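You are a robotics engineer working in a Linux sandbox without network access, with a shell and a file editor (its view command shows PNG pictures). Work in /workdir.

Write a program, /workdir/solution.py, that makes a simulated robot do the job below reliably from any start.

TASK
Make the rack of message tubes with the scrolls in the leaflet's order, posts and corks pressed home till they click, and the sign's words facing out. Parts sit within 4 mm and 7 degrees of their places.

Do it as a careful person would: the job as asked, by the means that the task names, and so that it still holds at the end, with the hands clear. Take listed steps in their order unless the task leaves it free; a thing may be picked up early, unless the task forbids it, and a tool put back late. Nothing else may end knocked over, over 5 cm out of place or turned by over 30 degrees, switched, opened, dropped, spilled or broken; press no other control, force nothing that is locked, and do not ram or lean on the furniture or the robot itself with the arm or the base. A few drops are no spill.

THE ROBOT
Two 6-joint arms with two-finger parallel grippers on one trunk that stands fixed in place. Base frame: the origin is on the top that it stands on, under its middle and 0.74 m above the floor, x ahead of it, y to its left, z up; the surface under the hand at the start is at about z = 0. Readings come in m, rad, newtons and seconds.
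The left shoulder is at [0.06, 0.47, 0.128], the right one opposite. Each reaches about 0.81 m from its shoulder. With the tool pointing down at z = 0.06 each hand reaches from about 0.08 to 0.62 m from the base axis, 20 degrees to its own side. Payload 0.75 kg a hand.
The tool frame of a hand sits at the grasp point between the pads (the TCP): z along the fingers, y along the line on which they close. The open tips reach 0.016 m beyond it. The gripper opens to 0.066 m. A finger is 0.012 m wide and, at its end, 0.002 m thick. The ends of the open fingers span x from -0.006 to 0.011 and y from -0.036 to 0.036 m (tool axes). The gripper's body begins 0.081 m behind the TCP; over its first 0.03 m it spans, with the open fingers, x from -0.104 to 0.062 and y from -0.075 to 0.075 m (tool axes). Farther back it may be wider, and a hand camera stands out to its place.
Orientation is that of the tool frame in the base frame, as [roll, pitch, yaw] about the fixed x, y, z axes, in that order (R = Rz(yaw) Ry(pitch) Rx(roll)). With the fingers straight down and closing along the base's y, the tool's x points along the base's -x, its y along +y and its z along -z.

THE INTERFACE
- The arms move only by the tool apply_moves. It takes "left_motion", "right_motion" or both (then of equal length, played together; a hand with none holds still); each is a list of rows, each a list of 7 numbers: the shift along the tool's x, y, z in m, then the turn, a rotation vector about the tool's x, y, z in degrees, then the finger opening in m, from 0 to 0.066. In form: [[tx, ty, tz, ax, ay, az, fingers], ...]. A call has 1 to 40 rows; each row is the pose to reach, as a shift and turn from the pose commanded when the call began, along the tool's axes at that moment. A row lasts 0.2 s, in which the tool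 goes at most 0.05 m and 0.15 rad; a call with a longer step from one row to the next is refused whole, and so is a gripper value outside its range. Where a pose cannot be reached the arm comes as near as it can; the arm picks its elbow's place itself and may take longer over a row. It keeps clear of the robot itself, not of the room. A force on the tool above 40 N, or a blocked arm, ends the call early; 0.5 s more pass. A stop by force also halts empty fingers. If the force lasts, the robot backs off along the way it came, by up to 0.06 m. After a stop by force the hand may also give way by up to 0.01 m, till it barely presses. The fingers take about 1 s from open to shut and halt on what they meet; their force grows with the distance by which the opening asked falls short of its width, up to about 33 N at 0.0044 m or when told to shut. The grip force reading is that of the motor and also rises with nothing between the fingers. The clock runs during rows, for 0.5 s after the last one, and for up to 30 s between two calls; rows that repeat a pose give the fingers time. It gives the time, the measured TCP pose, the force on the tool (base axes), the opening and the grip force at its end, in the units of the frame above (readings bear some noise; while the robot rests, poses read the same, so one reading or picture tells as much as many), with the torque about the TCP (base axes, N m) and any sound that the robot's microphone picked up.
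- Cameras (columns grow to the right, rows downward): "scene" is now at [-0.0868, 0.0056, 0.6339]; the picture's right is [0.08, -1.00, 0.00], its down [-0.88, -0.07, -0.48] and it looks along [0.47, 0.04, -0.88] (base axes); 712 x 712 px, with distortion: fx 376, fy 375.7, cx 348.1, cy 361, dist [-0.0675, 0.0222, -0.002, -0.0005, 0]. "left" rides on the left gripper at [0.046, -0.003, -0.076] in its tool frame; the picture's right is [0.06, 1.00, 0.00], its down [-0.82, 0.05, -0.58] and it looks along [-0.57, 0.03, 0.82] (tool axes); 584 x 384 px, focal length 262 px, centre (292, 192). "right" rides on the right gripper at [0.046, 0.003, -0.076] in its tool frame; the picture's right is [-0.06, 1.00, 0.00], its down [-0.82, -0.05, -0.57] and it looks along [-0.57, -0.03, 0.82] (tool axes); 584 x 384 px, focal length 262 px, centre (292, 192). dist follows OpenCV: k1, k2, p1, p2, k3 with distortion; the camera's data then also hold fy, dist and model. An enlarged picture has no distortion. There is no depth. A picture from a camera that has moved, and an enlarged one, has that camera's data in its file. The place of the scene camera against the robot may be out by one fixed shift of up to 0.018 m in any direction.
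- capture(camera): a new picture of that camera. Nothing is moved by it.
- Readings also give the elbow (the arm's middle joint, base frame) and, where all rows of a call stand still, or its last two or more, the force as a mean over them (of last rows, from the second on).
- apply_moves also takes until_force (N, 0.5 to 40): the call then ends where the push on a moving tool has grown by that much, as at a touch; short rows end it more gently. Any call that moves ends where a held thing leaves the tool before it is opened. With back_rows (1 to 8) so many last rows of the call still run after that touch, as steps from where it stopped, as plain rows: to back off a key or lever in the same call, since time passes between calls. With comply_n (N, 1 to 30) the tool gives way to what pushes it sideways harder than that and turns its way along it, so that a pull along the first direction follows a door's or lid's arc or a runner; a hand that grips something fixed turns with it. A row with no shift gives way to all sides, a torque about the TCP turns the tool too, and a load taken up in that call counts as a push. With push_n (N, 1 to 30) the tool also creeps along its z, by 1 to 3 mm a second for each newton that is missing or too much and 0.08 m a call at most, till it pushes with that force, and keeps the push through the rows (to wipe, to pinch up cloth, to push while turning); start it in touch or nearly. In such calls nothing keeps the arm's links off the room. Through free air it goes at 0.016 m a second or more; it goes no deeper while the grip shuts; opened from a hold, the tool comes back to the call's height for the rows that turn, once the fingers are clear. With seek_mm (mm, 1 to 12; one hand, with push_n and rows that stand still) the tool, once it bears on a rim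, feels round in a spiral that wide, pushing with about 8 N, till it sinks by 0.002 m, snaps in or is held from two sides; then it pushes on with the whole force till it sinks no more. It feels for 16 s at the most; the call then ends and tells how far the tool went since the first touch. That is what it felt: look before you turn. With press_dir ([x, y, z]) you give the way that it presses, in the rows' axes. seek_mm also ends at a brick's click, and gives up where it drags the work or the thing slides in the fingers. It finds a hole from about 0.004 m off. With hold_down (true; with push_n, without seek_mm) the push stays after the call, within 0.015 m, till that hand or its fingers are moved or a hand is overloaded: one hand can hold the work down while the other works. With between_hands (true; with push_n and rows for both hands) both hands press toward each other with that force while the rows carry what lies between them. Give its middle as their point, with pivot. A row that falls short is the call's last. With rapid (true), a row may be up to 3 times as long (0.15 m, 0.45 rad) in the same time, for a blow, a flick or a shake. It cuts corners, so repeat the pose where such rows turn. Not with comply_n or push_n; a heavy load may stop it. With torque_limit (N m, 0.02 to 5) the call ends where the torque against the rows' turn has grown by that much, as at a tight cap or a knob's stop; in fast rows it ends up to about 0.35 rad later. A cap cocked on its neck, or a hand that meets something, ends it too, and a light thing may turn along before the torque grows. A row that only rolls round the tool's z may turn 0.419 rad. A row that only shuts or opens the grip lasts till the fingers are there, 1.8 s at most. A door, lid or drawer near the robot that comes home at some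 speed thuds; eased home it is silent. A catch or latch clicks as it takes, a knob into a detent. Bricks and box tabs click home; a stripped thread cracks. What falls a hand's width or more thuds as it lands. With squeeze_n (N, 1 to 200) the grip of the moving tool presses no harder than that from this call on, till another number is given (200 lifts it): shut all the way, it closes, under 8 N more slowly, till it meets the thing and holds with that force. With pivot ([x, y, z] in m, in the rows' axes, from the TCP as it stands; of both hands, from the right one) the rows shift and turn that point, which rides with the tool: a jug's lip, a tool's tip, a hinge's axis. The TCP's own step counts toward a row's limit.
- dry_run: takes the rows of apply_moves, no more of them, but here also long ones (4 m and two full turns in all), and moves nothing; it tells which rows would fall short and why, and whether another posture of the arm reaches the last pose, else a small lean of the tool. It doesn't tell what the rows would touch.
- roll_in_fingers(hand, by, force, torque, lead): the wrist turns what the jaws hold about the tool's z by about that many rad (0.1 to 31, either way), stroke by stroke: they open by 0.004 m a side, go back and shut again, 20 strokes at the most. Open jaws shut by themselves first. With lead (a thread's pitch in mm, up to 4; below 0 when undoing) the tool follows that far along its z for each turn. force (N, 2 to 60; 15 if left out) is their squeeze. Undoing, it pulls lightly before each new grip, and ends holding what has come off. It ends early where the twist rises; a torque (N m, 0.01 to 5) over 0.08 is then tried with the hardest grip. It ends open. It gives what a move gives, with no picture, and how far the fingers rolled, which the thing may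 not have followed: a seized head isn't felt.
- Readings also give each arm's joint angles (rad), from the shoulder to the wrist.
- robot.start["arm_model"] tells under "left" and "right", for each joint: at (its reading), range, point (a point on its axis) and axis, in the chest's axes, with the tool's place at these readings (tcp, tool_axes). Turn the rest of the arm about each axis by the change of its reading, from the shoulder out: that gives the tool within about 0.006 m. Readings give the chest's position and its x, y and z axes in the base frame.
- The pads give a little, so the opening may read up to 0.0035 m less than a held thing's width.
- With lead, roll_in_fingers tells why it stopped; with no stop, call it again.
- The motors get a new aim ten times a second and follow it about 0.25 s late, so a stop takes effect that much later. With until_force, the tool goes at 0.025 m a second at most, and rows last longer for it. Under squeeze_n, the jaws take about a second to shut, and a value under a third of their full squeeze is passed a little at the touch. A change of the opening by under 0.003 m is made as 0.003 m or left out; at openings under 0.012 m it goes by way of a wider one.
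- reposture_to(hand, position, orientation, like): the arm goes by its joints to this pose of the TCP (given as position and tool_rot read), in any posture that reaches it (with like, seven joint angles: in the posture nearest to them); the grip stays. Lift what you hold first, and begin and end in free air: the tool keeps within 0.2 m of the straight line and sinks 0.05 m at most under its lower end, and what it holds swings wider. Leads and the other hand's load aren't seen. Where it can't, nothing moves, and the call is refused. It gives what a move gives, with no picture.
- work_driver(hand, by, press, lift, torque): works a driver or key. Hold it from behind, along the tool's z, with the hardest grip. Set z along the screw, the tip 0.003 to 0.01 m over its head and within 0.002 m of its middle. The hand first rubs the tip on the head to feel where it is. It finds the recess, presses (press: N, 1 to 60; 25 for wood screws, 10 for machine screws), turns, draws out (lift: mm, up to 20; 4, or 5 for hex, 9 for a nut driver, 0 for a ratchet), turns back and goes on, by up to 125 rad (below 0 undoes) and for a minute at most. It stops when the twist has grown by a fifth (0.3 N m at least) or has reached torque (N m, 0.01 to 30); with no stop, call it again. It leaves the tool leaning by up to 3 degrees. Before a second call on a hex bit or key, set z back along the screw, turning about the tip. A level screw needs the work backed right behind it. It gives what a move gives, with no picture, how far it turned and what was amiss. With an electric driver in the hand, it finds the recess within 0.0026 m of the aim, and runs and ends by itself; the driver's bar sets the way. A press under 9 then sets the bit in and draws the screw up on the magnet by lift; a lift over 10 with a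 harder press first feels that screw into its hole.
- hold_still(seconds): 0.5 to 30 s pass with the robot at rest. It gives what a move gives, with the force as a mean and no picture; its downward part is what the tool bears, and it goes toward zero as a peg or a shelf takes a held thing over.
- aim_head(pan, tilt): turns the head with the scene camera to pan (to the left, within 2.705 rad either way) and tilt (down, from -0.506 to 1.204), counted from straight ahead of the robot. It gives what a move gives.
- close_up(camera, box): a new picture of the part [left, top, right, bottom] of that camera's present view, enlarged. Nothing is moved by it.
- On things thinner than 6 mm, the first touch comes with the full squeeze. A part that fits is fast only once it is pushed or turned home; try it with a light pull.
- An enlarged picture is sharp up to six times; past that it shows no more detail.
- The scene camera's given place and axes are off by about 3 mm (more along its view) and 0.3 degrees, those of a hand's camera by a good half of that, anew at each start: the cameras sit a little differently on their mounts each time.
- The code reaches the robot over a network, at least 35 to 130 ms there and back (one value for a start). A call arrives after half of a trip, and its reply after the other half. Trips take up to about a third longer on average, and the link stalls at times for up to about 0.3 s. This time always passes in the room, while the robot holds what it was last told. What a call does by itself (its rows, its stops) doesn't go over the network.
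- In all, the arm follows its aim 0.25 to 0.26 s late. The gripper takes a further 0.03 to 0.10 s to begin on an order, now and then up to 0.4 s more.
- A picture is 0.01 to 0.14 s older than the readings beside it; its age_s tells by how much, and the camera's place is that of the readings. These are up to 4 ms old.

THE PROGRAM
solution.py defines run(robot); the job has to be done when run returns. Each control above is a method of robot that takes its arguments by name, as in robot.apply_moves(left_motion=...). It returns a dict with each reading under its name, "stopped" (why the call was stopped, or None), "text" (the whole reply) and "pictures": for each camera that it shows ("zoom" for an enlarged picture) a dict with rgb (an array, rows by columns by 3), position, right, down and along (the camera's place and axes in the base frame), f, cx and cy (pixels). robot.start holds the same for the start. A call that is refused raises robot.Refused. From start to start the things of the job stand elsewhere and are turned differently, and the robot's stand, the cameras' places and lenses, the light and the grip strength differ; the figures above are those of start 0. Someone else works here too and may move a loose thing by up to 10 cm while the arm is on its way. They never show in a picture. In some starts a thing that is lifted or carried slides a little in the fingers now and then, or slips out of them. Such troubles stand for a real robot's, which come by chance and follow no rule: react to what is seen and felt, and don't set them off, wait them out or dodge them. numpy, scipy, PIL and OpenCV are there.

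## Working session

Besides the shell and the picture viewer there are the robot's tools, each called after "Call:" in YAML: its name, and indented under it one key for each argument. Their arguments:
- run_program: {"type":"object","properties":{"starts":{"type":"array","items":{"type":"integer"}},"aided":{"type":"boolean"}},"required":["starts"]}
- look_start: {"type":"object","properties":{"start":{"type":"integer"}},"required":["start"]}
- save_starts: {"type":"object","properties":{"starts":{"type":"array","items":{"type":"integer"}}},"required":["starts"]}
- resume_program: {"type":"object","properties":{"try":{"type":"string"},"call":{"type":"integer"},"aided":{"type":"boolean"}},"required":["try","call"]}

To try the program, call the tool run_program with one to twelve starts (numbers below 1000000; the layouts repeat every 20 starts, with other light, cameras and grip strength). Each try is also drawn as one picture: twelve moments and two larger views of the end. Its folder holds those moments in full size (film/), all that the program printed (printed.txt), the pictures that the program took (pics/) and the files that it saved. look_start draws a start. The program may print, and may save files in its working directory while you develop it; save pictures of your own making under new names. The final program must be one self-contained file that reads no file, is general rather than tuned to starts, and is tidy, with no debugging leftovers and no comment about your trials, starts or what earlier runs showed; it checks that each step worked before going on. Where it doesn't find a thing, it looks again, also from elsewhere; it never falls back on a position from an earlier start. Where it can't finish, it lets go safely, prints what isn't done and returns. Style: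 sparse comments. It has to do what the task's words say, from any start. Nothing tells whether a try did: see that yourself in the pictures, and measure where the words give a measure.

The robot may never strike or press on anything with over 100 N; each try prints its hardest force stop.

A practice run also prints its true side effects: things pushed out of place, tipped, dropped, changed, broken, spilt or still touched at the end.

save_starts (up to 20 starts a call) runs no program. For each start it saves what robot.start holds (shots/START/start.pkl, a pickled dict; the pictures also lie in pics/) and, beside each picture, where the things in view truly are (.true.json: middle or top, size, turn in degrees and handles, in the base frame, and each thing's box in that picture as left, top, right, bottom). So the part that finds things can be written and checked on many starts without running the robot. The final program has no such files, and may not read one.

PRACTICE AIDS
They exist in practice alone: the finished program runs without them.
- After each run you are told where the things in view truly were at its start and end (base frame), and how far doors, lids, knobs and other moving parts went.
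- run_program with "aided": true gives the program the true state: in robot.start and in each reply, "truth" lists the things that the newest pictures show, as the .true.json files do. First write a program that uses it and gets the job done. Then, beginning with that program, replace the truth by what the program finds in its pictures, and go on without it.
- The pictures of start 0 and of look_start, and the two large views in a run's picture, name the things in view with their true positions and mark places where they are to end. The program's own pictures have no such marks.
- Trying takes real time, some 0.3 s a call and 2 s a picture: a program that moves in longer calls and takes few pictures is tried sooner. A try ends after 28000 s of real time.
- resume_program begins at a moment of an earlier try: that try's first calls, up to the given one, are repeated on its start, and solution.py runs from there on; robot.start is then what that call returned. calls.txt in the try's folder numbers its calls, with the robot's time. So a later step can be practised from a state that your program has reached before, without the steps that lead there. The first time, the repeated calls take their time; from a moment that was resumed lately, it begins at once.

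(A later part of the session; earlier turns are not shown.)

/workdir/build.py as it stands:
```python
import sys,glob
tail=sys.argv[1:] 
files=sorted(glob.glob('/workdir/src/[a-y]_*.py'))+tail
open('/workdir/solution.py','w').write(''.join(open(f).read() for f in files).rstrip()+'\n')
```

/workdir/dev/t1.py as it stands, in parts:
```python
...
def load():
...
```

```bash
cd /workdir; cat src/f_plan.py; cat src/d_find.py
```

```text
# ---------------------------------------------------------------- planning

# The height on a thing that is gripped, and the tool's z at which that point lies.
GRIP_POINT = {'post': (0.029, 0.008), 'tube': (0.074, 0.007), 'cork': (0.0165, 0.0125), 'scroll': (0.059, 0.009),
              'plate': (0.003, 0.0125), 'sign': (0.026, 0.013)}
# The height that is gripped where the fingers come from the thing's foot.
FOOT_GRIP = {'post': 0.020, 'tube': 0.011, 'cork': 0.012, 'scroll': 0.020}
# The tool's z at which the axis lies where the fingers come from the side.
SIDE_GRIP = {'post': 0.0118, 'tube': 0.008, 'cork': 0.012, 'scroll': 0.0127}
OPENING = {'post': 0.028, 'tube': 0.035, 'cork': 0.035, 'scroll': 0.024, 'plate': 0.056, 'sign': 0.0125}
PAD_X = 0.003
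PITCHES = DEG * np.array([-180, -150, -135, -120, -90, -55, -45, -35, -25, -12,
                          0, 12, 22, 32, 42, 52, 60, 90, 120, 135, 150])
# A lying part may be gripped askew where room is short; the closing fingers turn it straight.
SKEWS = DEG * np.array([0, -12, 12, -23, 23, -34, 34])
TRANSFER_COST = 2.5
# With the elbow straighter than this, the joints' friction reads as a force that may stop the arm.
STRETCHED = 0.8
# By how much the middle of a route may go up, and in toward the shoulder.
DETOURS = ((0, 0), (0.02, 0), (0.04, 0.03), (0.06, 0.07), (0.08, 0.12), (0.10, 0.2), (0.02, -0.04), (0.05, -0.08))


def holds_for(kind):
    """Poses of a thing in the tool frame; at pitch 0 the fingers point at its top."""
    height, depth = GRIP_POINT[kind]
    if kind in ROUND:
        grips = [(FOOT_GRIP[kind] if abs(p) > 2 else height, SIDE_GRIP[kind] if abs(p) > 0.5 else depth,
                  turn(1, np.pi + p)) for p in PITCHES]
    else:
        grips = [(height, depth, turn(1, np.pi + p) @ turn(2, s * np.pi / 2)) for p in PITCHES[7:14] for s in (1, -1)]
    return np.array([frame([PAD_X, 0, z], R) @ frame([0, 0, -h]) for h, z, R in grips])


def pokes_for(kind):
    """Poses of a thing in the tool frame that have the lowest corner of the shut fingers on its top."""
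    turns = holds_for(kind)[:, :3, :3]
    turns = turns[turns[:, 2, 2] < -0.8]
    tips = lattice([PAD_X], [0], [FINGER_TIP]) - np.outer(np.sign(turns[:, 0, 2].round(3)), [0.005, 0, 0])
    return frame(tips, turns) @ frame([0, 0, -SOLIDS[kind][-1][2]])


def spins(kind, pose):
    """The poses that look the same as this one."""
    if kind not in ROUND:
        return pose @ frame(R=turn(2, np.array([0, np.pi] if kind == 'plate' else [0])))
    if abs(pose[2, 2]) > 0.9:
        return pose @ frame(R=turn(2, np.arange(36) * 10 * DEG))
    level = unit(np.cross(UP, pose[:3, 2]))
    flat = frame(pose[:3, 3], np.c_[np.cross(level, pose[:3, 2]), level, pose[:3, 2]])
    return flat @ frame(R=turn(2, np.add.outer([0, 180], [0, -12, 12, -25, 25]).ravel() * DEG))


def end_on(holds):
    """The cost of holds in which the hand's camera looks along the thing, and so can't tell where its foot is."""
    return 4 * np.exp(-(norm(np.cross(holds[:, :3, 2], [-0.48, 0, 0.88]), axis=1) / 0.3) ** 2)


class Space:
    """What the grippers must keep off, the tool poses that have failed, and the height that clears the parts."""

    def __init__(self, things, fixed, mishaps):
        self.mishaps = mishaps
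        self.footprints = fixed + [row for t in things for row in t.footprints()]
        self.clear = 0.022 + max([0.06] + [row[-1] for t in things if t.kind != 'leaflet' for row in t.footprints()])

    def hover(self, tools, low=1.0):
        """Raises the tool poses till the fingers and the lowest point of their load clear the parts."""
        return lifted(tools, np.maximum(self.clear - np.minimum(low, tools[..., 2, 3] - 0.018), 0.02))

    def rate(self, arms, thing, pose, holds, care=1.0):
        """For each arm and hold, the cost of coming straight down to the thing at that pose, and the best tool pose."""
        tools, skews = spins(thing.kind, pose) @ inv(holds)[:, None], 0
        if thing.kind in ROUND and thing.lying and pose is thing.seat:
            skews, pads = np.repeat(SKEWS, tools.shape[1]), frame([PAD_X, 0, SIDE_GRIP[thing.kind]])
            tools = np.tile(tools @ pads, (len(SKEWS), 1, 1))
            tools = frame(tools[..., :3, 3], turn(2, skews) @ tools[..., :3, :3]) @ inv(pads)
        hovers = self.hover(tools, lowest(thing, pose))
        cost = []
        for arm in arms:
            q, above = arm.joints_for(tools), arm.joints_for(hovers)
            ok = arm.reaches(q) & arm.reaches(above) & (abs(q - above).max(-1) < 1.2) & (tools[..., 2, 2] < -0.45)
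            strain = 0.6 * q[..., 3] ** 2 + 0.04 * q[..., 5] ** 2 + np.exp((STRETCHED - above[..., 2]) / 0.1)
            turning = 0.04 * ((tools - arm.pose)[..., :3, :3] ** 2).sum((-1, -2))
            cost.append(np.where(ok, strain + turning + 2 * care * (1 + tools[..., 2, 2]), np.inf))
        cost = np.array(cost) + 40 * abs(skews)
        for mishap in self.mishaps:
            cost += 2 * np.exp(-(((tools - mishap) * [2.5, 2.5, 4, 18]) ** 2).sum((-1, -2)))
        ok = np.isfinite(cost).any(0)
        if ok.any():
            points, margin = gripper_points(OPENING[thing.kind])
            P = carry(tools[ok], points)
            room = (distances(self.footprints, P) - margin).min(1)
            ground = (distances([(0, 0, 0, *MAT_HALF, 0, MAT_TOP), (0, 0, 0, 9, 9, 0, 0)], P) - margin).min(1)
            cost[:, ok] += np.exp(np.minimum([1.2 - room / 0.003 + 2 * (room < 0.001), -ground / 0.001], 9)).sum(0)
            cost[:, ok] += np.where((room > -0.002) & (ground > -0.0015), 0, np.inf)
        return cost.min(-1), tools[np.arange(len(holds)), cost.argmin(-1)]

    def spots(self, count):
        """Free places well apart, in the scene camera's sight."""
        xy = lattice(np.arange(-0.22, 0.03, 0.01), np.arange(-0.37, 0.375, 0.01))
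        low, high = (distances(self.footprints, np.c_[xy, np.full(len(xy), z)]) for z in (0.0, 0.05))
        worth = np.minimum(low, 0.05) + np.minimum(high, 0.06) - 0.03 * abs(xy[:, 1]) - 0.02 * (floor_at(xy) == 0)
        free = (low > 0.024) & (abs((abs(xy) - MAT_HALF).max(1)) > 0.028)
        found = []
        while free.any() and len(found) < count:
            i = np.argmax(np.where(free, worth, -1))
            found.append((np.r_[xy[i], floor_at(xy[i])], min(low[i], abs((abs(xy[i]) - MAT_HALF).max()))))
            free &= norm(xy - xy[i], axis=1) > 0.075
        return found

    def resting_poses(self, thing, upright):
        """Poses in which the thing may be put down for a while: on its foot, or else in the other ways."""
        spots = self.spots(12)
        if upright:
            return [frame(p) for p, _ in spots] if thing.kind != 'scroll' else []
        roomy = [p for p, room in spots if room > thing.length / 2 + 0.012][:4]
        lying = [frame(p + thing.radius * UP, turn(2, a * DEG) @ turn(1, np.pi / 2)) @ frame([0, 0, -thing.length / 2])
                 for p in roomy for a in range(0, 360, 60)]
        if thing.kind == 'cork':
            return [frame(p + thing.length * UP, turn(0, np.pi)) for p in roomy] + lying
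        return lying

    def route(self, arm, goal):
        """Joint vias from the arm's aim to the goal that keep the gripper and its load off the things."""
        points, margin = gripper_points(max(arm.opening, 0.03))
        if arm.held:
            load = carry(arm.held.seat, arm.held.corners())
            points, margin = np.vstack([points, load]), np.r_[margin, np.zeros(len(load))]
        best = None
        for up, inward in DETOURS:
            between = np.linspace(arm.aim, goal, 5)[1:-1]
            T = arm.tool(between)
            vias = arm.joints_for(frame(up * UP + inward * unit((arm.shoulder - T[:, :3, 3]) * [1, 1, 0])) @ T)
            vias = list(vias[arm.reaches(vias) & (abs(vias - between).max(1) < 1.2) & (up > 0)])
            legs = zip([arm.aim] + vias, vias + [goal])
            path = np.vstack([np.linspace(a, b, 36 // (len(vias) + 1), endpoint=False) for a, b in legs])[2:-1]
            drooping = np.array([q - lead(q, ways) for q, ways in zip(path, np.sign(np.gradient(path, axis=0)))])
            room = (distances(self.footprints, carry(arm.tool(drooping), points)) - margin).min()
            room -= 0.01 * (~arm.unhindered(path)).sum()
            if best is None or room > best[0] + 0.002:
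                best = room, vias + [goal]
            if room > 0.012:
                break
        return best[1]


def plan(site, things, goal, care=1.0, regrip=False):
    """The first move on the cheapest way of one of the things to the goal, or without one onto its foot at a free spot.

    Gives the cost, the thing, the arm, the hold and the pose to take it to.
    """
    first, arms = things[0], site.arms
    holds = holds_for(first.kind)
    # On its stand, the plate leaves room for a deeper grip.
    if first.kind == 'plate' and lowest(first) > MAT_TOP + 0.006:
        holds = lifted(holds, -0.0035)
    if first.bearer in arms:
        holds = np.vstack([holds, first.seat[None]])
        picks = np.full((1, len(arms), len(holds)), np.inf)
        picks[0, arms.index(first.bearer), -1] = 0
    else:
        picks = np.array([site.space(t).rate(arms, t, t.pose, holds)[0] for t in things])
    space = site.space(*things[:len(things) == 1])
    later = site.space(first.bearer in arms and first, ahead=True)
    ends = [goal] if goal is not None else later.resting_poses(first, True)
    poses, costs = [], []
    for stage in range(3 if first.kind in ROUND and np.isfinite(picks).any() else 1):
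        more = ends if stage == 0 else later.resting_poses(first, stage == 1)
        poses += more
        costs += [space.rate(arms, first, pose, holds, care if stage == 0 else 1.0)[0] for pose in more]
        table = np.array(costs).reshape(-1, len(arms), len(holds))
        if goal is not None and first.kind in ROUND:
            table[0] += end_on(holds)
            table[0, :, -1] += 20 * regrip
        to_go = np.where(np.arange(len(poses)) < len(ends), 0, np.inf)
        for _ in range(4):
            onward = table + to_go[:, None, None]
            via = TRANSFER_COST + (table + onward.min(0, initial=np.inf)).min((1, 2))
            to_go = np.minimum(to_go, via)
        total = picks + onward.min(0, initial=np.inf)
        if total.min() < picks.min() + (stage + 1) * (TRANSFER_COST + 1.5 * stage):
            break
    if not np.isfinite(total).any():
        return np.inf, None, None, None, None
    t, a, h = np.unravel_index(total.argmin(), total.shape)
    return total.min(), things[t], arms[a], holds[h], poses[onward[:, a, h].argmin()]


# ---------------------------------------------------------------- finding things

WHITE = ('tube', 'post')
MAT_TONE, TABLE_TONE = (-0.7, 0.3), (0.3, 0)
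PLATE_STAND, HOLE_FLOOR, LEAFLET_LEAN = 0.008, 0.003, 0.535
# A cork may lie on its cap's rim alone, or aslant with its plug down too.
CORK_SLANT = 31 * DEG
# A long part that has fallen may lie with one end up on a block, or on top of it.
PROPPED_SLANTS, BLOCK_TOP = DEG * np.array([12, 22, 32, 42]), 0.019
LEAST_SCORE, TRUSTED_SCORE, SURE_SCORE = 0.5, 0.92, 1.05
# Glass shows weaker edges and colour than the other parts.
GLASS_SHARE = 0.78


def ramp(value, low, high):
    return np.clip((value - low) / (high - low), 0, 1)


def tones(view):
    """The picture's warmth and greenness, with the camera's cast taken out by those of the mat and the table."""
    if view.tones is None:
        c, g = (cv2.GaussianBlur(a, (0, 0), 1.2) for a in (view.warmth, view.green))
        lit = (view.free > 0.5) & (view.grey > np.log(45)) & (view.image.max(2) < 248)
        mat = lit & (view.teal > 0.9)
        cold, teal = (np.median(a[mat]) if mat.sum() > 500 else usual for a, usual in ((c, -0.75), (g, 0.3)))
        wood = lit & (c > cold + 0.85)
        warm = np.median(c[wood]) if wood.sum() > 3000 else cold + 1.12
        view.tones = np.dstack([(c - warm) / (warm - cold) + TABLE_TONE[0], g - teal + MAT_TONE[1]]).astype('f4')
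    return view.tones


def likeness(view, kind, hue=None):
    """How much each pixel has the colour of such a thing, from 0 to 1."""
    c, g = np.moveaxis(tones(view), 2, 0)
    glare = 0.14 * ramp(view.image[..., 0], 225, 252) + 0.04 * ramp(view.image[..., 1], 235, 252)
    if kind == 'tube':
        like = ramp(c, -0.58, -0.48) * ramp(c + glare, 0.25, 0.17) * ramp(g, 0.3, 0.22) * ramp(view.grey, 3.9, 4.3)
    elif kind == 'post':
        like = ramp(c, -0.3, -0.2) * ramp(c + glare, 0.23, 0.16) * ramp(view.grey, 4.2, 4.7)
    elif kind == 'cork':
        like = ramp(c, 0.33, 0.43) * ramp(g, 0.16, 0.08) * ramp(g, -0.25, -0.15)
    elif kind == 'sign':
        like = ramp(g, -0.15, -0.3) * ramp(c, -0.1, 0.05)
    elif kind == 'scroll':
        leeway = max(0.45, norm(np.subtract(hue, [MAT_TONE, TABLE_TONE]), axis=1).min())
        like = ramp(np.hypot(c - hue[0], g - hue[1]) / leeway, 0.66, 0.36)
        # The closing bridges the white band round it.
        like = cv2.morphologyEx(like, cv2.MORPH_CLOSE, cv2.getStructuringElement(cv2.MORPH_ELLIPSE, (11, 11)))
    else:
        like = ramp(c, 0.0, 0.2) * ramp(g, -0.3, -0.15)
    return (like * view.free).astype('f4')


def resting(kind, propped):
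    """The ways in which a thing can rest, as turns and the height of its middle over the floor."""
    thing = Thing(kind, np.eye(4))
    half = thing.length / 2
    if kind in ROUND:
        ways, slants = [(np.eye(3), half)], [(0, thing.radius)]
        if propped:
            ways, slants = [], [(s, thing.radius * np.cos(s) + half * np.sin(s)) for s in PROPPED_SLANTS]
            slants.append((0, thing.radius + BLOCK_TOP))
        elif kind == 'cork':
            ways.append((turn(0, np.pi), half))
            slants.append((CORK_SLANT, thing.radius - 0.0005))
        return ways + [(turn(2, a * DEG) @ turn(1, np.pi / 2 - s), h) for a in range(0, 360, 15) for s, h in slants]
    yaws = [turn(2, a * DEG) for a in range(-90, 90, 6)]
    return [(R, half + stand) for R in yaws for stand in ((PLATE_STAND, 0) if kind == 'plate' else (0,))]


def probes(view, thing, R, middles):
    """Pixels on and just beside a thing for each place of its middle."""
    if thing.kind not in ROUND:
        (hx, hy), h = thing.solids[0][0], thing.length / 2
        on = lattice([-0.8 * hx, 0.8 * hx], np.linspace(-0.92, 0.92, 7) * hy, [h] if hx > 0.01 else [0, 0.7 * h])
        off = np.vstack([lattice([hx + 0.005], np.linspace(-0.9, 0.9, 5) * hy, [h + 0.003]),
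                         lattice([-hx - 0.005], np.linspace(-0.9, 0.9, 5) * hy, [-h - 0.005]),
                         lattice([-0.5 * hx, 0.5 * hx], [-hy - 0.009, hy + 0.009], [0])])
        return (view.project(middles[:, None] + P @ R.T) for P in (on, off))
    rays = unit(middles - view.eye)[:, None]
    axis = R[:, 2]
    side = unit(np.cross(rays, axis + 1e-4))
    ahead = np.cross(side, rays)
    half, ways = thing.length / 2, np.array([[-1], [1]])
    low, high = {'post': (-0.025, 0.015), 'cork': (-0.002, 0.0105)}.get(thing.kind, (-half, half))
< truncated lines 274-313 >
...[0]
    like = view.likeness[0]
    xy = lattice(*(np.arange(lo, hi, 0.003 if kind in ROUND else 0.004) for lo, hi in zip(*area)))
    outside = (abs(xy) - MAT_HALF).max(1)
    size = int(2.2 * min(thing.radius, 0.007) * view.f / norm(np.r_[xy.mean(0), 0] - view.eye)) + 1
    near = cv2.blur(like, (size, size))
    found = []
    for R, height in resting(kind, bool(props)):
        middles = np.c_[xy, floor_at(xy) + height]
        upright = abs(R[2, 2]) > 0.9
        if kind in ROUND and upright:
            middles = middles[(outside < 0) | (outside > 0.6 * thing.radius)]
        spot = R @ [0.8 * thing.radius * (kind == 'plate'), 0, (0.012 - height) * (kind == 'tube' and upright)]
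        middles = middles[view.sample(near, view.project(middles + spot)) > 0.3]
        if props and len(middles):
            spine = middles[:, None] + np.outer(np.linspace(0, thing.length / 2, 6), R[:, 2])
            middles = middles[abs(distances(props, spine).min(1) - thing.radius) < 0.004]
        if len(middles):
            middles = middles[np.argsort(-colour_score(views[:1], thing, R, middles))[:count * (60 if upright else 12)]]
            found += [(score, R, m) for score, m in zip(colour_score(views, thing, R, middles), middles) if score > 0.2]
    if not found:
        return
    _, turns, middles = (np.array(a) for a in zip(*sorted(found, key=lambda f: -f[0])))
    axes = turns[:, :, 2 if kind in ROUND else 1]
    sight = unit(middles - view.eye)
    most = 6 if props else {'cork': 11, 'tube': 4, 'post': 3, 'scroll': 3}.get(kind, 1)
    left = np.ones(len(middles), bool)
    while left.any():
        lead = left.argmax()
        apart = np.cross(middles - middles[lead], sight[lead])
        lengthwise = unit(np.cross(axes[lead], sight[lead]))
        sideways = norm(apart - np.outer(apart @ lengthwise, lengthwise), axis=1)
        group = left & (sideways < 0.014) & (norm(apart, axis=1) < max(0.018, 0.45 * thing.length))
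        left &= ~group
        poses = []
        while group.any() and len(poses) < most:
            i = group.argmax()
            turned = (abs(axes @ axes[i]) < 0.85) | (abs(abs(axes[:, 2]) - abs(axes[i, 2])) > 0.1)
            group &= turned | (norm((middles - middles[i]) * [1, 1, 4], axis=1) > 0.025)
            poses.append(frame(middles[i], turns[i]) @ frame([0, 0, -thing.length / 2]))
        flip = {'base': frame(R=turn(2, np.pi)), 'post': FLIPS['post'], 'cork': FLIPS['cork']}.get(kind)
        poses += [pose @ flip for pose in poses if flip is not None and not 0.1 < pose[2, 2] < 0.9]
        yield [Thing(kind, pose, hue) for pose in poses]


def in_block(kind, hue, known):
    """Such things as they would stand in the holes of their block."""
    return [Thing(kind, block.pose @ frame([x, y, HOLE_FLOOR]), hue)
            for block in known if block.kind == kind + ' block' for x, y, _ in HOLES[block.kind]]


def visible_edges(view, thing, others):
    edges = thing.contour(view.eye)
    world = placed(thing.pose, edges)
    keep = view.sees(world[:, :3]) & (world[:, 2] > floor_at(world) - 0.002)
    near = [t for t in others if t is not thing and (t.kind, thing.kind) != ('tube', 'scroll')
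            and norm(np.cross(t.middle - view.eye, unit(thing.middle - view.eye))) < 0.2]
    return edges[keep & ~hidden_by(near, view.eye, world[:, :3])], len(edges)


def search_edges(thing, views, others, prior, reach):
    """The nudge that lays most of the thing's edges on steps in colour (cross-entropy search)."""
    tables = []
    for view in views:
        edges = placed(thing.pose, visible_edges(view, thing, others)[0])
        score, s, uv, n = view.profiles(edges, reach * view.f / norm(thing.middle - view.eye))
        slope = ((view.project(edges[:, None, :3] + 1e-4 * np.eye(3)) - uv[:, None]) * n[:, None]).sum(2) / 1e-4
        J = np.c_[slope, np.cross(edges[:, :3] - thing.middle, slope)] / (s[1] - s[0])
        tables.append((view, (score / (score + 0.12)).astype('f4'), J))
    random = np.random.default_rng(0)
    mean = np.zeros(6)
    spread = inv(prior + weights([0.6 * reach] * 3, [0.6 * reach / norm(thing.corners().std(0))] * 3))
    for _ in range(5):
        X = random.multivariate_normal(mean, spread, 500)
        X[0] = mean
        gain = -0.5 * ((X @ prior) * X).sum(1)
        for view, score, J in tables:
            if len(J):
                where = np.dstack(np.broadcast_arrays(X @ J.T + score.shape[1] // 2, np.arange(len(J))))
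                gain += 0.7 * view.sample(score, where).sum(1)
        best = X[np.argsort(-gain)[:12]]
        mean, spread = best[0], np.cov(best.T) + 0.05 * spread
    return mean


def fit(thing, views, others, prior, reach):
    """Moves the thing by up to the reach, till its edges lie on those in the pictures."""
    centre = frame([0, 0, thing.length / 2])
    start = thing.pose @ centre
    if thing.kind in ROUND:
        prior = prior + 1e6 * np.outer(*[np.r_[0, 0, 0, thing.pose[:3, 2]]] * 2)
    x = search_edges(thing, views, others, prior, reach)
    thing.pose = nudged(start, x) @ inv(centre)

    def misfit(x):
        pose = nudged(start, x)
        return np.concatenate([((v.project(carry(pose, P)) - q) * n).sum(1) for v, P, q, n in found])

    for reach in (0.0012, 0.0007):
        found = []
        for view in views:
            edges, _ = visible_edges(view, thing, others)
            pixels = max(1.5, reach * view.f / norm(thing.middle - view.eye))
            strength, q, n = view.find_edges(placed(thing.pose, edges), pixels)
            ok = strength > 0.04
            weight = ramp(strength[ok, None], -0.1, 0.2) / pixels
            found.append((view, edges[ok, :3] - centre[:3, 3], q[ok], n[ok] * weight))
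        x, _ = solve(misfit, prior * 3, 0.45, x, 3)
        thing.pose = nudged(start, x) @ inv(centre)


def support(thing, views, others):
    """The share of the thing's edges that the pictures bear out."""
    total = count = 0
    for view in views:
        edges, whole = visible_edges(view, thing, others)
        edges = placed(thing.pose, edges)
        near = max(0.8, 0.0004 * view.f / norm(thing.middle - view.eye))
        strength, q, n = view.find_edges(edges, 2.5 * near)
        miss = ((view.project(edges[:, :3]) - q) * n).sum(1)
        total += (ramp(strength, 0.03, 0.15) * np.exp(-0.5 * (miss / near) ** 2)).sum()
        count += len(edges) + 0.1 * (whole - len(edges))
    return total / max(count, 1)


def enough(thing, level):
    return level * (GLASS_SHARE if thing.kind == 'tube' else 1)


def refit(thing, views, others, prior, reach):
    """Fits the thing and gives its support. Depth is unsure, so a part that comes out under the floor is raised."""
    fit(thing, views, others, prior, reach)
    borne_out, corners = support(thing, views, others), carry(thing.pose, thing.corners())
    if thing.kind in ROUND:
        thing.pose = lifted(thing.pose, max(0, floor_at(corners).min() - 0.0015 - corners[:, 2].min()))
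    return borne_out


def mouth_vote(view, tube):
    """Over 0 where a lying tube's top is its open end, through which the ground shows more clearly."""
    z = np.arange(-0.035, tube.length + 0.035, 0.001)
    spine = carry(tube.pose, np.outer(z, UP))
    side = np.cross(unit(spine - view.eye), tube.pose[:3, 2])
    sine = norm(side, axis=1)
    uv = view.project(spine[:, None] + np.r_[-0.016, -0.005:0.006:0.0025, 0.016][:, None] * unit(side)[:, None])
    tone, free = view.sample(tones(view), uv), (view.sample(view.free, uv) > 0.9).all(1)
    if free[abs(z - tube.length / 2) < tube.length / 2 + 0.005].mean() < 0.9:
        return 0.0
    haze = norm(np.median(tone[:, 1:-1], 1, keepdims=True) - tone[:, [0, -1]], axis=2)
    haze /= np.median(haze[abs(z - tube.length / 2) < 0.025], 0) + 1e-6
    weight = free * sine * ramp(np.ptp(haze, axis=1), 0.5, 0.2)
    # Each end shows as an ellipse that reaches so far along the tube; the tube itself may lie a little shifted.
    ellipse, z = 0.011 * np.sqrt(abs(sine ** -2 - 1)), z - np.arange(-0.015, 0.0151, 0.001)[:, None]
    glass = ramp(tube.length / 2 + ellipse - abs(z - tube.length / 2), -0.001, 0.001)
    mouths = np.array([ramp(ellipse - abs(z - end), 0, 0.002) for end in (tube.length, 0)])
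    models = glass * (1 - np.multiply.outer([0.15, 0.3, 0.45], mouths))
    own, other = (np.minimum(abs(haze.mean(1) - models), 0.45) ** 2 @ weight).min((0, 2))
    return other - own


def refit_ends(thing, views, others, prior, reach):
    """Like refit, but turns a part end for end once all its pictures so far speak for that."""
    if thing.kind not in UNLIKE_ENDS or thing.kind == 'post' and thing.standing and not thing.bearer:
        return refit(thing, views, others, prior, reach)
    rival = Thing(thing.kind, thing.pose @ FLIPS[thing.kind])
    own, other = (refit(t, views, [t for t in others if t is not thing], prior, reach) for t in (thing, rival))
    vote = own - other
    if thing.kind == 'tube' and thing.lying:
        vote = 0.5 * vote + 0.1 * sum(mouth_vote(view, thing) for view in views)
    thing.surety = min(thing.surety, 0.1) + vote
    if thing.surety < 0:
        thing.pose, thing.surety = rival.pose, -thing.surety
    return max(own, other)


def prior_about(thing, pivot, shifts, turns):
    """How freely the thing may shift along, and turn about, the axes of the pivot frame."""
    A = np.kron(np.eye(2), pivot[:3, :3].T)
    A[:3, 3:] = pivot[:3, :3].T @ np.cross(np.eye(3), pivot[:3, 3] - thing.middle).T
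    return A.T @ weights(shifts, turns) @ A


def rest_prior(thing):
    """How freely a thing that rests on the table or the mat may differ from a guess."""
    if thing.kind not in ROUND or abs(thing.pose[2, 2]) > 0.9:
        return weights([0.01, 0.01, 0.004 if thing.kind == 'plate' else 0.0007], [0.005, 0.005, 0.3])
    if thing.propped:
        foot = min(thing.at(), thing.at(z=thing.length), key=lambda p: p[2])
        return prior_about(thing, frame(foot), [0.01, 0.01, 0.002], [0.2] * 3)
    off_mat = (abs(carry(thing.pose, thing.corners())[:, :2]) - MAT_HALF).max(1)
    if off_mat.min() < 0.012 and off_mat.max() > -0.012:
        return weights([0.01, 0.01, 0.005], [0.2] * 3)
    tipping = np.r_[0, 0, 0, unit(np.cross(UP, thing.pose[:3, 2]))] / 0.005
    return weights([0.01, 0.01, 0.0007], [0.3] * 3) + np.outer(tipping, tipping)


def witnesses(thing, views):
    """The first view, and the two others that show the thing best."""
    corners = carry(thing.pose, thing.corners())
    worth = [view.sees(corners).mean() ** 3 / norm(thing.middle - view.eye) for view in views[1:]]
    return views[:1] + [views[1 + i] for i in np.argsort(worth)[::-1][:2] if worth[i] > 1]


def appraise(thing, views, known):
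    """Fits a guess and tells how well it is borne out in edges and colour."""
    views = witnesses(thing, views)
    reach = 0.008 if thing.kind in ROUND else 0.014
    fit(thing, views[:1], known, rest_prior(thing), reach)
    if len(views) > 1:
        fit(thing, views, known, rest_prior(thing), 0.005)
    thing.colour = colour_score(views, thing, thing.pose[:3, :3], thing.middle[None])[0]
    thing.edge = support(thing, views, known)
    steep = abs(thing.pose[2, 2])
    unlikely = 0.2 * (steep > 0.9 and abs(lowest(thing) - floor_at(thing.middle)) > 0.006) + 0.06 * (0.1 < steep < 0.9)
    unlikely += 0.04 * (thing.kind == 'cork' and not thing.standing)
    return thing.edge + 0.5 * thing.colour - unlikely * (thing.kind in ROUND)


def overlap(view, a, b):
    """The share of the smaller outline that two things have in common."""
    hulls = [cv2.convexHull(view.project(carry(t.pose, t.corners())).astype('f4')) for t in (a, b)]
    return cv2.intersectConvexConvex(*hulls)[0] / min(cv2.contourArea(h) for h in hulls)


def clash(view, a, b):
    sunk = distances(b.footprints(), carry(a.pose, a.corners())).min() < -0.003
    if b.kind not in ROUND and a.kind in ROUND:
        return sunk and not a.standing or a.kind == 'cork' and overlap(view, a, b) > 0.8
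    return sunk or overlap(view, a, b) > (0.75 if a.kind == b.kind else 0.9)


def unrivalled(view, things):
    """The things that don't clash with a better one, best first."""
    kept = []
    for thing in sorted(things, key=lambda t: -t.score):
        if not any(clash(view, thing, other) for other in kept):
            kept.append(thing)
    return kept


def sift(groups, spare, views, count, known, found):
    """Adds the guesses that are borne out to what is found; gives up after some spare groups."""
    for group in groups:
        group = [t for t in group if not any(overlap(views[0], t, other) > 0.8 for other in found)]
        for thing in group:
            thing.score = appraise(thing, views, known)
        good = [t for t in group if t.score > LEAST_SCORE and not any(clash(views[0], t, other) for other in known)]
        found = unrivalled(views[0], found + good)
        spare -= bool(group) and (len(found) >= count or not good)
        if spare < 0 or len(found) >= count and found[count - 1].score > SURE_SCORE:
            break
    return found


def find(views, kind, count, area, known, hue=None):
    """The best borne out things of a kind beside the known ones, so many at the most."""
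    for view in views:
        map_likeness(view, kind, hue, known)
    housed = [t for t in in_block(kind, hue, known) if (area[0] < t.at()[:2]).all() and (t.at()[:2] < area[1]).all()
              and colour_score(views, t, t.pose[:3, :3], t.middle[None])[0] > 0.15]
    groups = itertools.chain([housed], guesses(views, kind, hue, area, count, []))
    found = sift(groups, 2 + bool(housed), views, count, known, [])
    sure = [t for t in found if t.score > enough(t, SURE_SCORE)]
    if kind in LONG and len(sure) < count:
        props = [row for t in known if t.kind != 'leaflet' for row in t.footprints()]
        found += sift(guesses(views, kind, hue, area, count, props), 1, views, count, known, sure)
    return unrivalled(views[0], found)[:count]


def find_leaflet(view):
    """The leaflet leans back behind the mat, and is the only thing there that is full of print."""
    (_, half), _, height = SOLIDS['leaflet'][0]
    ys, zs = np.arange(-0.7, 0.7, 0.002), np.arange(0.4 * height, height, 0.002)
    sheet = carry(frame([MAT_HALF[0] + 0.03, 0, 0], turn(1, LEAFLET_LEAN)), lattice([0], ys, zs))
    grey = view.sample(view.grey, view.project(sheet)).reshape(len(ys), len(zs))
    ink = ramp(cv2.morphologyEx(grey, cv2.MORPH_BLACKHAT, np.ones((7, 7))), 0.1, 0.3).mean(1)
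    y = ys[np.convolve(ramp(ink, 0.02, 0.08), np.hanning(int(half / 0.001) + 20) ** 0.2, 'same').argmax()]
    tries = [Thing('leaflet', frame([MAT_HALF[0] + dx, y + dy, 0], turn(1, LEAFLET_LEAN)))
             for dx, dy in lattice([0.025, 0.05], [-0.03, -0.01, 0.01])]
    scores = [refit(t, [view], [], weights([0.02, 0.02, 0.002], [0.003, 0.02, 0.03]), 0.02) for t in tries]
    return [tries[np.argmax(scores)]] if max(scores) > 0.3 else []
```

```bash
cd /workdir; python3 - <<'E'
import pickle
for s in (3,9,17):
    L=pickle.load(open('runs/081_start%d/log.pkl'%s,'rb'))
    t=[e[2]['truth'] for e in L if e[2].get('truth')][-1]
    print([(x['name'],x['tilt']) for x in t if x['tilt']>5])
print([x for x in t if 'scroll' in x['name']][:2])
E
ls runs/081_start9/ | grep -E "^o05(4|5)" ; cat dev/raw.py
```

```text
[('pink message scroll', 180)]
[('yellow message scroll', 180)]
[('pink message scroll', 180), ('yellow message scroll', 180)]
[{'name': 'pink message scroll', 'centre': [0.386, 0.097, 0.057], 'size': [0.013, 0.013, 0.066], 'yaw': -24.0, 'tilt': 180, 'foot_top_z': [0.024, 0.09]}, {'name': 'yellow message scroll', 'centre': [0.389, 0.054, 0.057], 'size': [0.013, 0.013, 0.066], 'yaw': -25.0, 'tilt': 180, 'foot_top_z': [0.024, 0.09]}]
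o0543s.jpg
o0548.jpg
o0557.jpg
o0557s.jpg
import cv2,sys,glob
sys.path.insert(0,'/workdir/dev'); import logwrap
d='/workdir/runs/%s_start%s/pics/'%tuple(sys.argv[1].split('/')); ims=[]
for n in sys.argv[2].split(','):
    im=cv2.imread(glob.glob(d+'%03d_*.png'%int(n))[0])[:,:,::-1]
    if im.shape[:2]==(384,584): im=im[:,100:484]
    im=np.ascontiguousarray(cv2.resize(im,(400,400),interpolation=cv2.INTER_AREA)) if (np:=__import__('numpy')) else 0
    cv2.putText(im,n,(4,18),0,.6,(255,255,0),2); ims.append(im)
logwrap.show(ims,min(4,len(ims)))
```

```bash
cd /workdir; python3 dev/raw.py 081/9 548
```

```text
Traceback (most recent call last):
  File "/workdir/dev/raw.py", line 5, in <module>
    im=cv2.imread(glob.glob(d+'%03d_*.png'%int(n))[0])[:,:,::-1]
                  ~~~~~~~~~~~~~~~~~~~~~~~~~~~~~~~~^^^
IndexError: list index out of range
```

View /workdir/v/a.png

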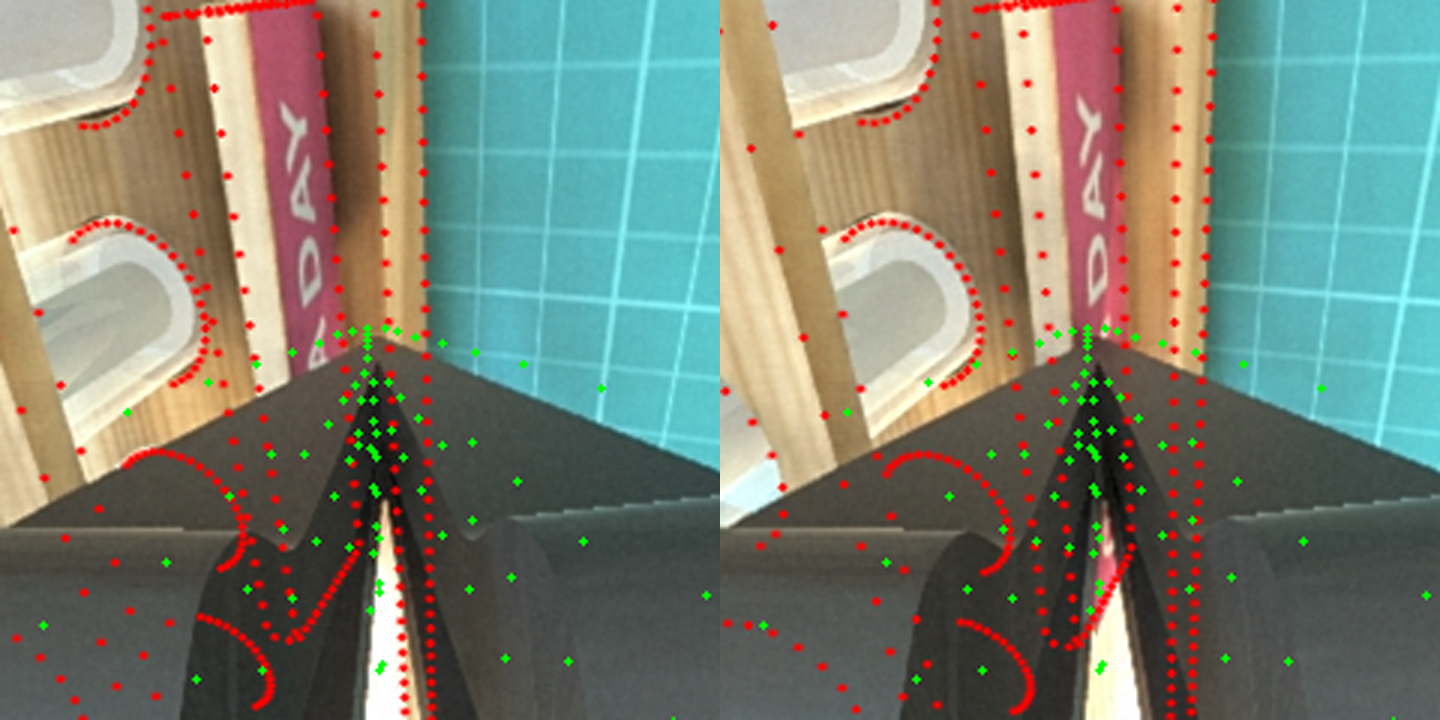

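```bash
cd /workdir; python3 -c "
import cv2
im=cv2.imread('runs/081_start9/o0548.jpg'); print(im.shape); cv2.imwrite('v/a.png',cv2.resize(im,(876,576)))"
```

```text
(384, 584, 3)
```

View /workdir/v/a.png

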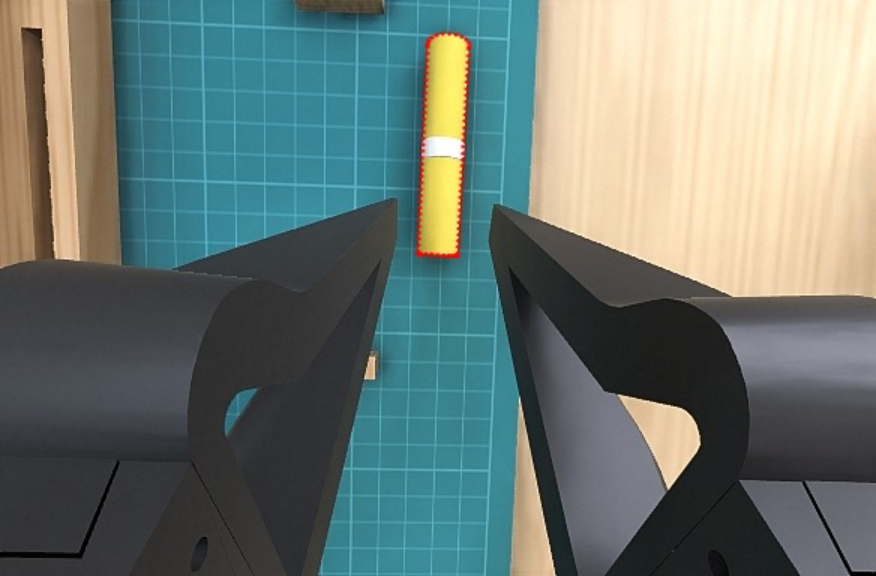

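```bash
cd /workdir; ls dev/resume.txt dev/force.py 2>&1; python3 build.py; cp -r src src_bak_081; cp solution.py dev/sol082.py; wc -l solution.py; awk 'length>120' solution.py | wc -l; python3 -m pyflakes solution.py 2>&1 | head; grep -nE "open\(|pickle|truth|/workdir" solution.py; head -20 solution.py
```

```text
ls: cannot access 'dev/resume.txt': No such file or directory
ls: cannot access 'dev/force.py': No such file or directory
2276 solution.py
0
python3.13: No module named pyflakes
"""Builds the rack of message tubes that the leaflet shows.

All poses are in the frame of the cutting mat (origin on the table under its middle). The mat's
printed grid tells where each camera truly is, and the hand cameras so calibrate the arms.
"""
import copy
import itertools

import cv2
import numpy as np
from numpy.linalg import inv, norm
from scipy.optimize import linear_sum_assignment
from scipy.spatial.transform import Rotation

UP = np.array([0.0, 0.0, 1.0])
DEG = np.pi / 180


class Setback(Exception):
    """Something didn't go as planned; a new look and a new try may mend it."""
```

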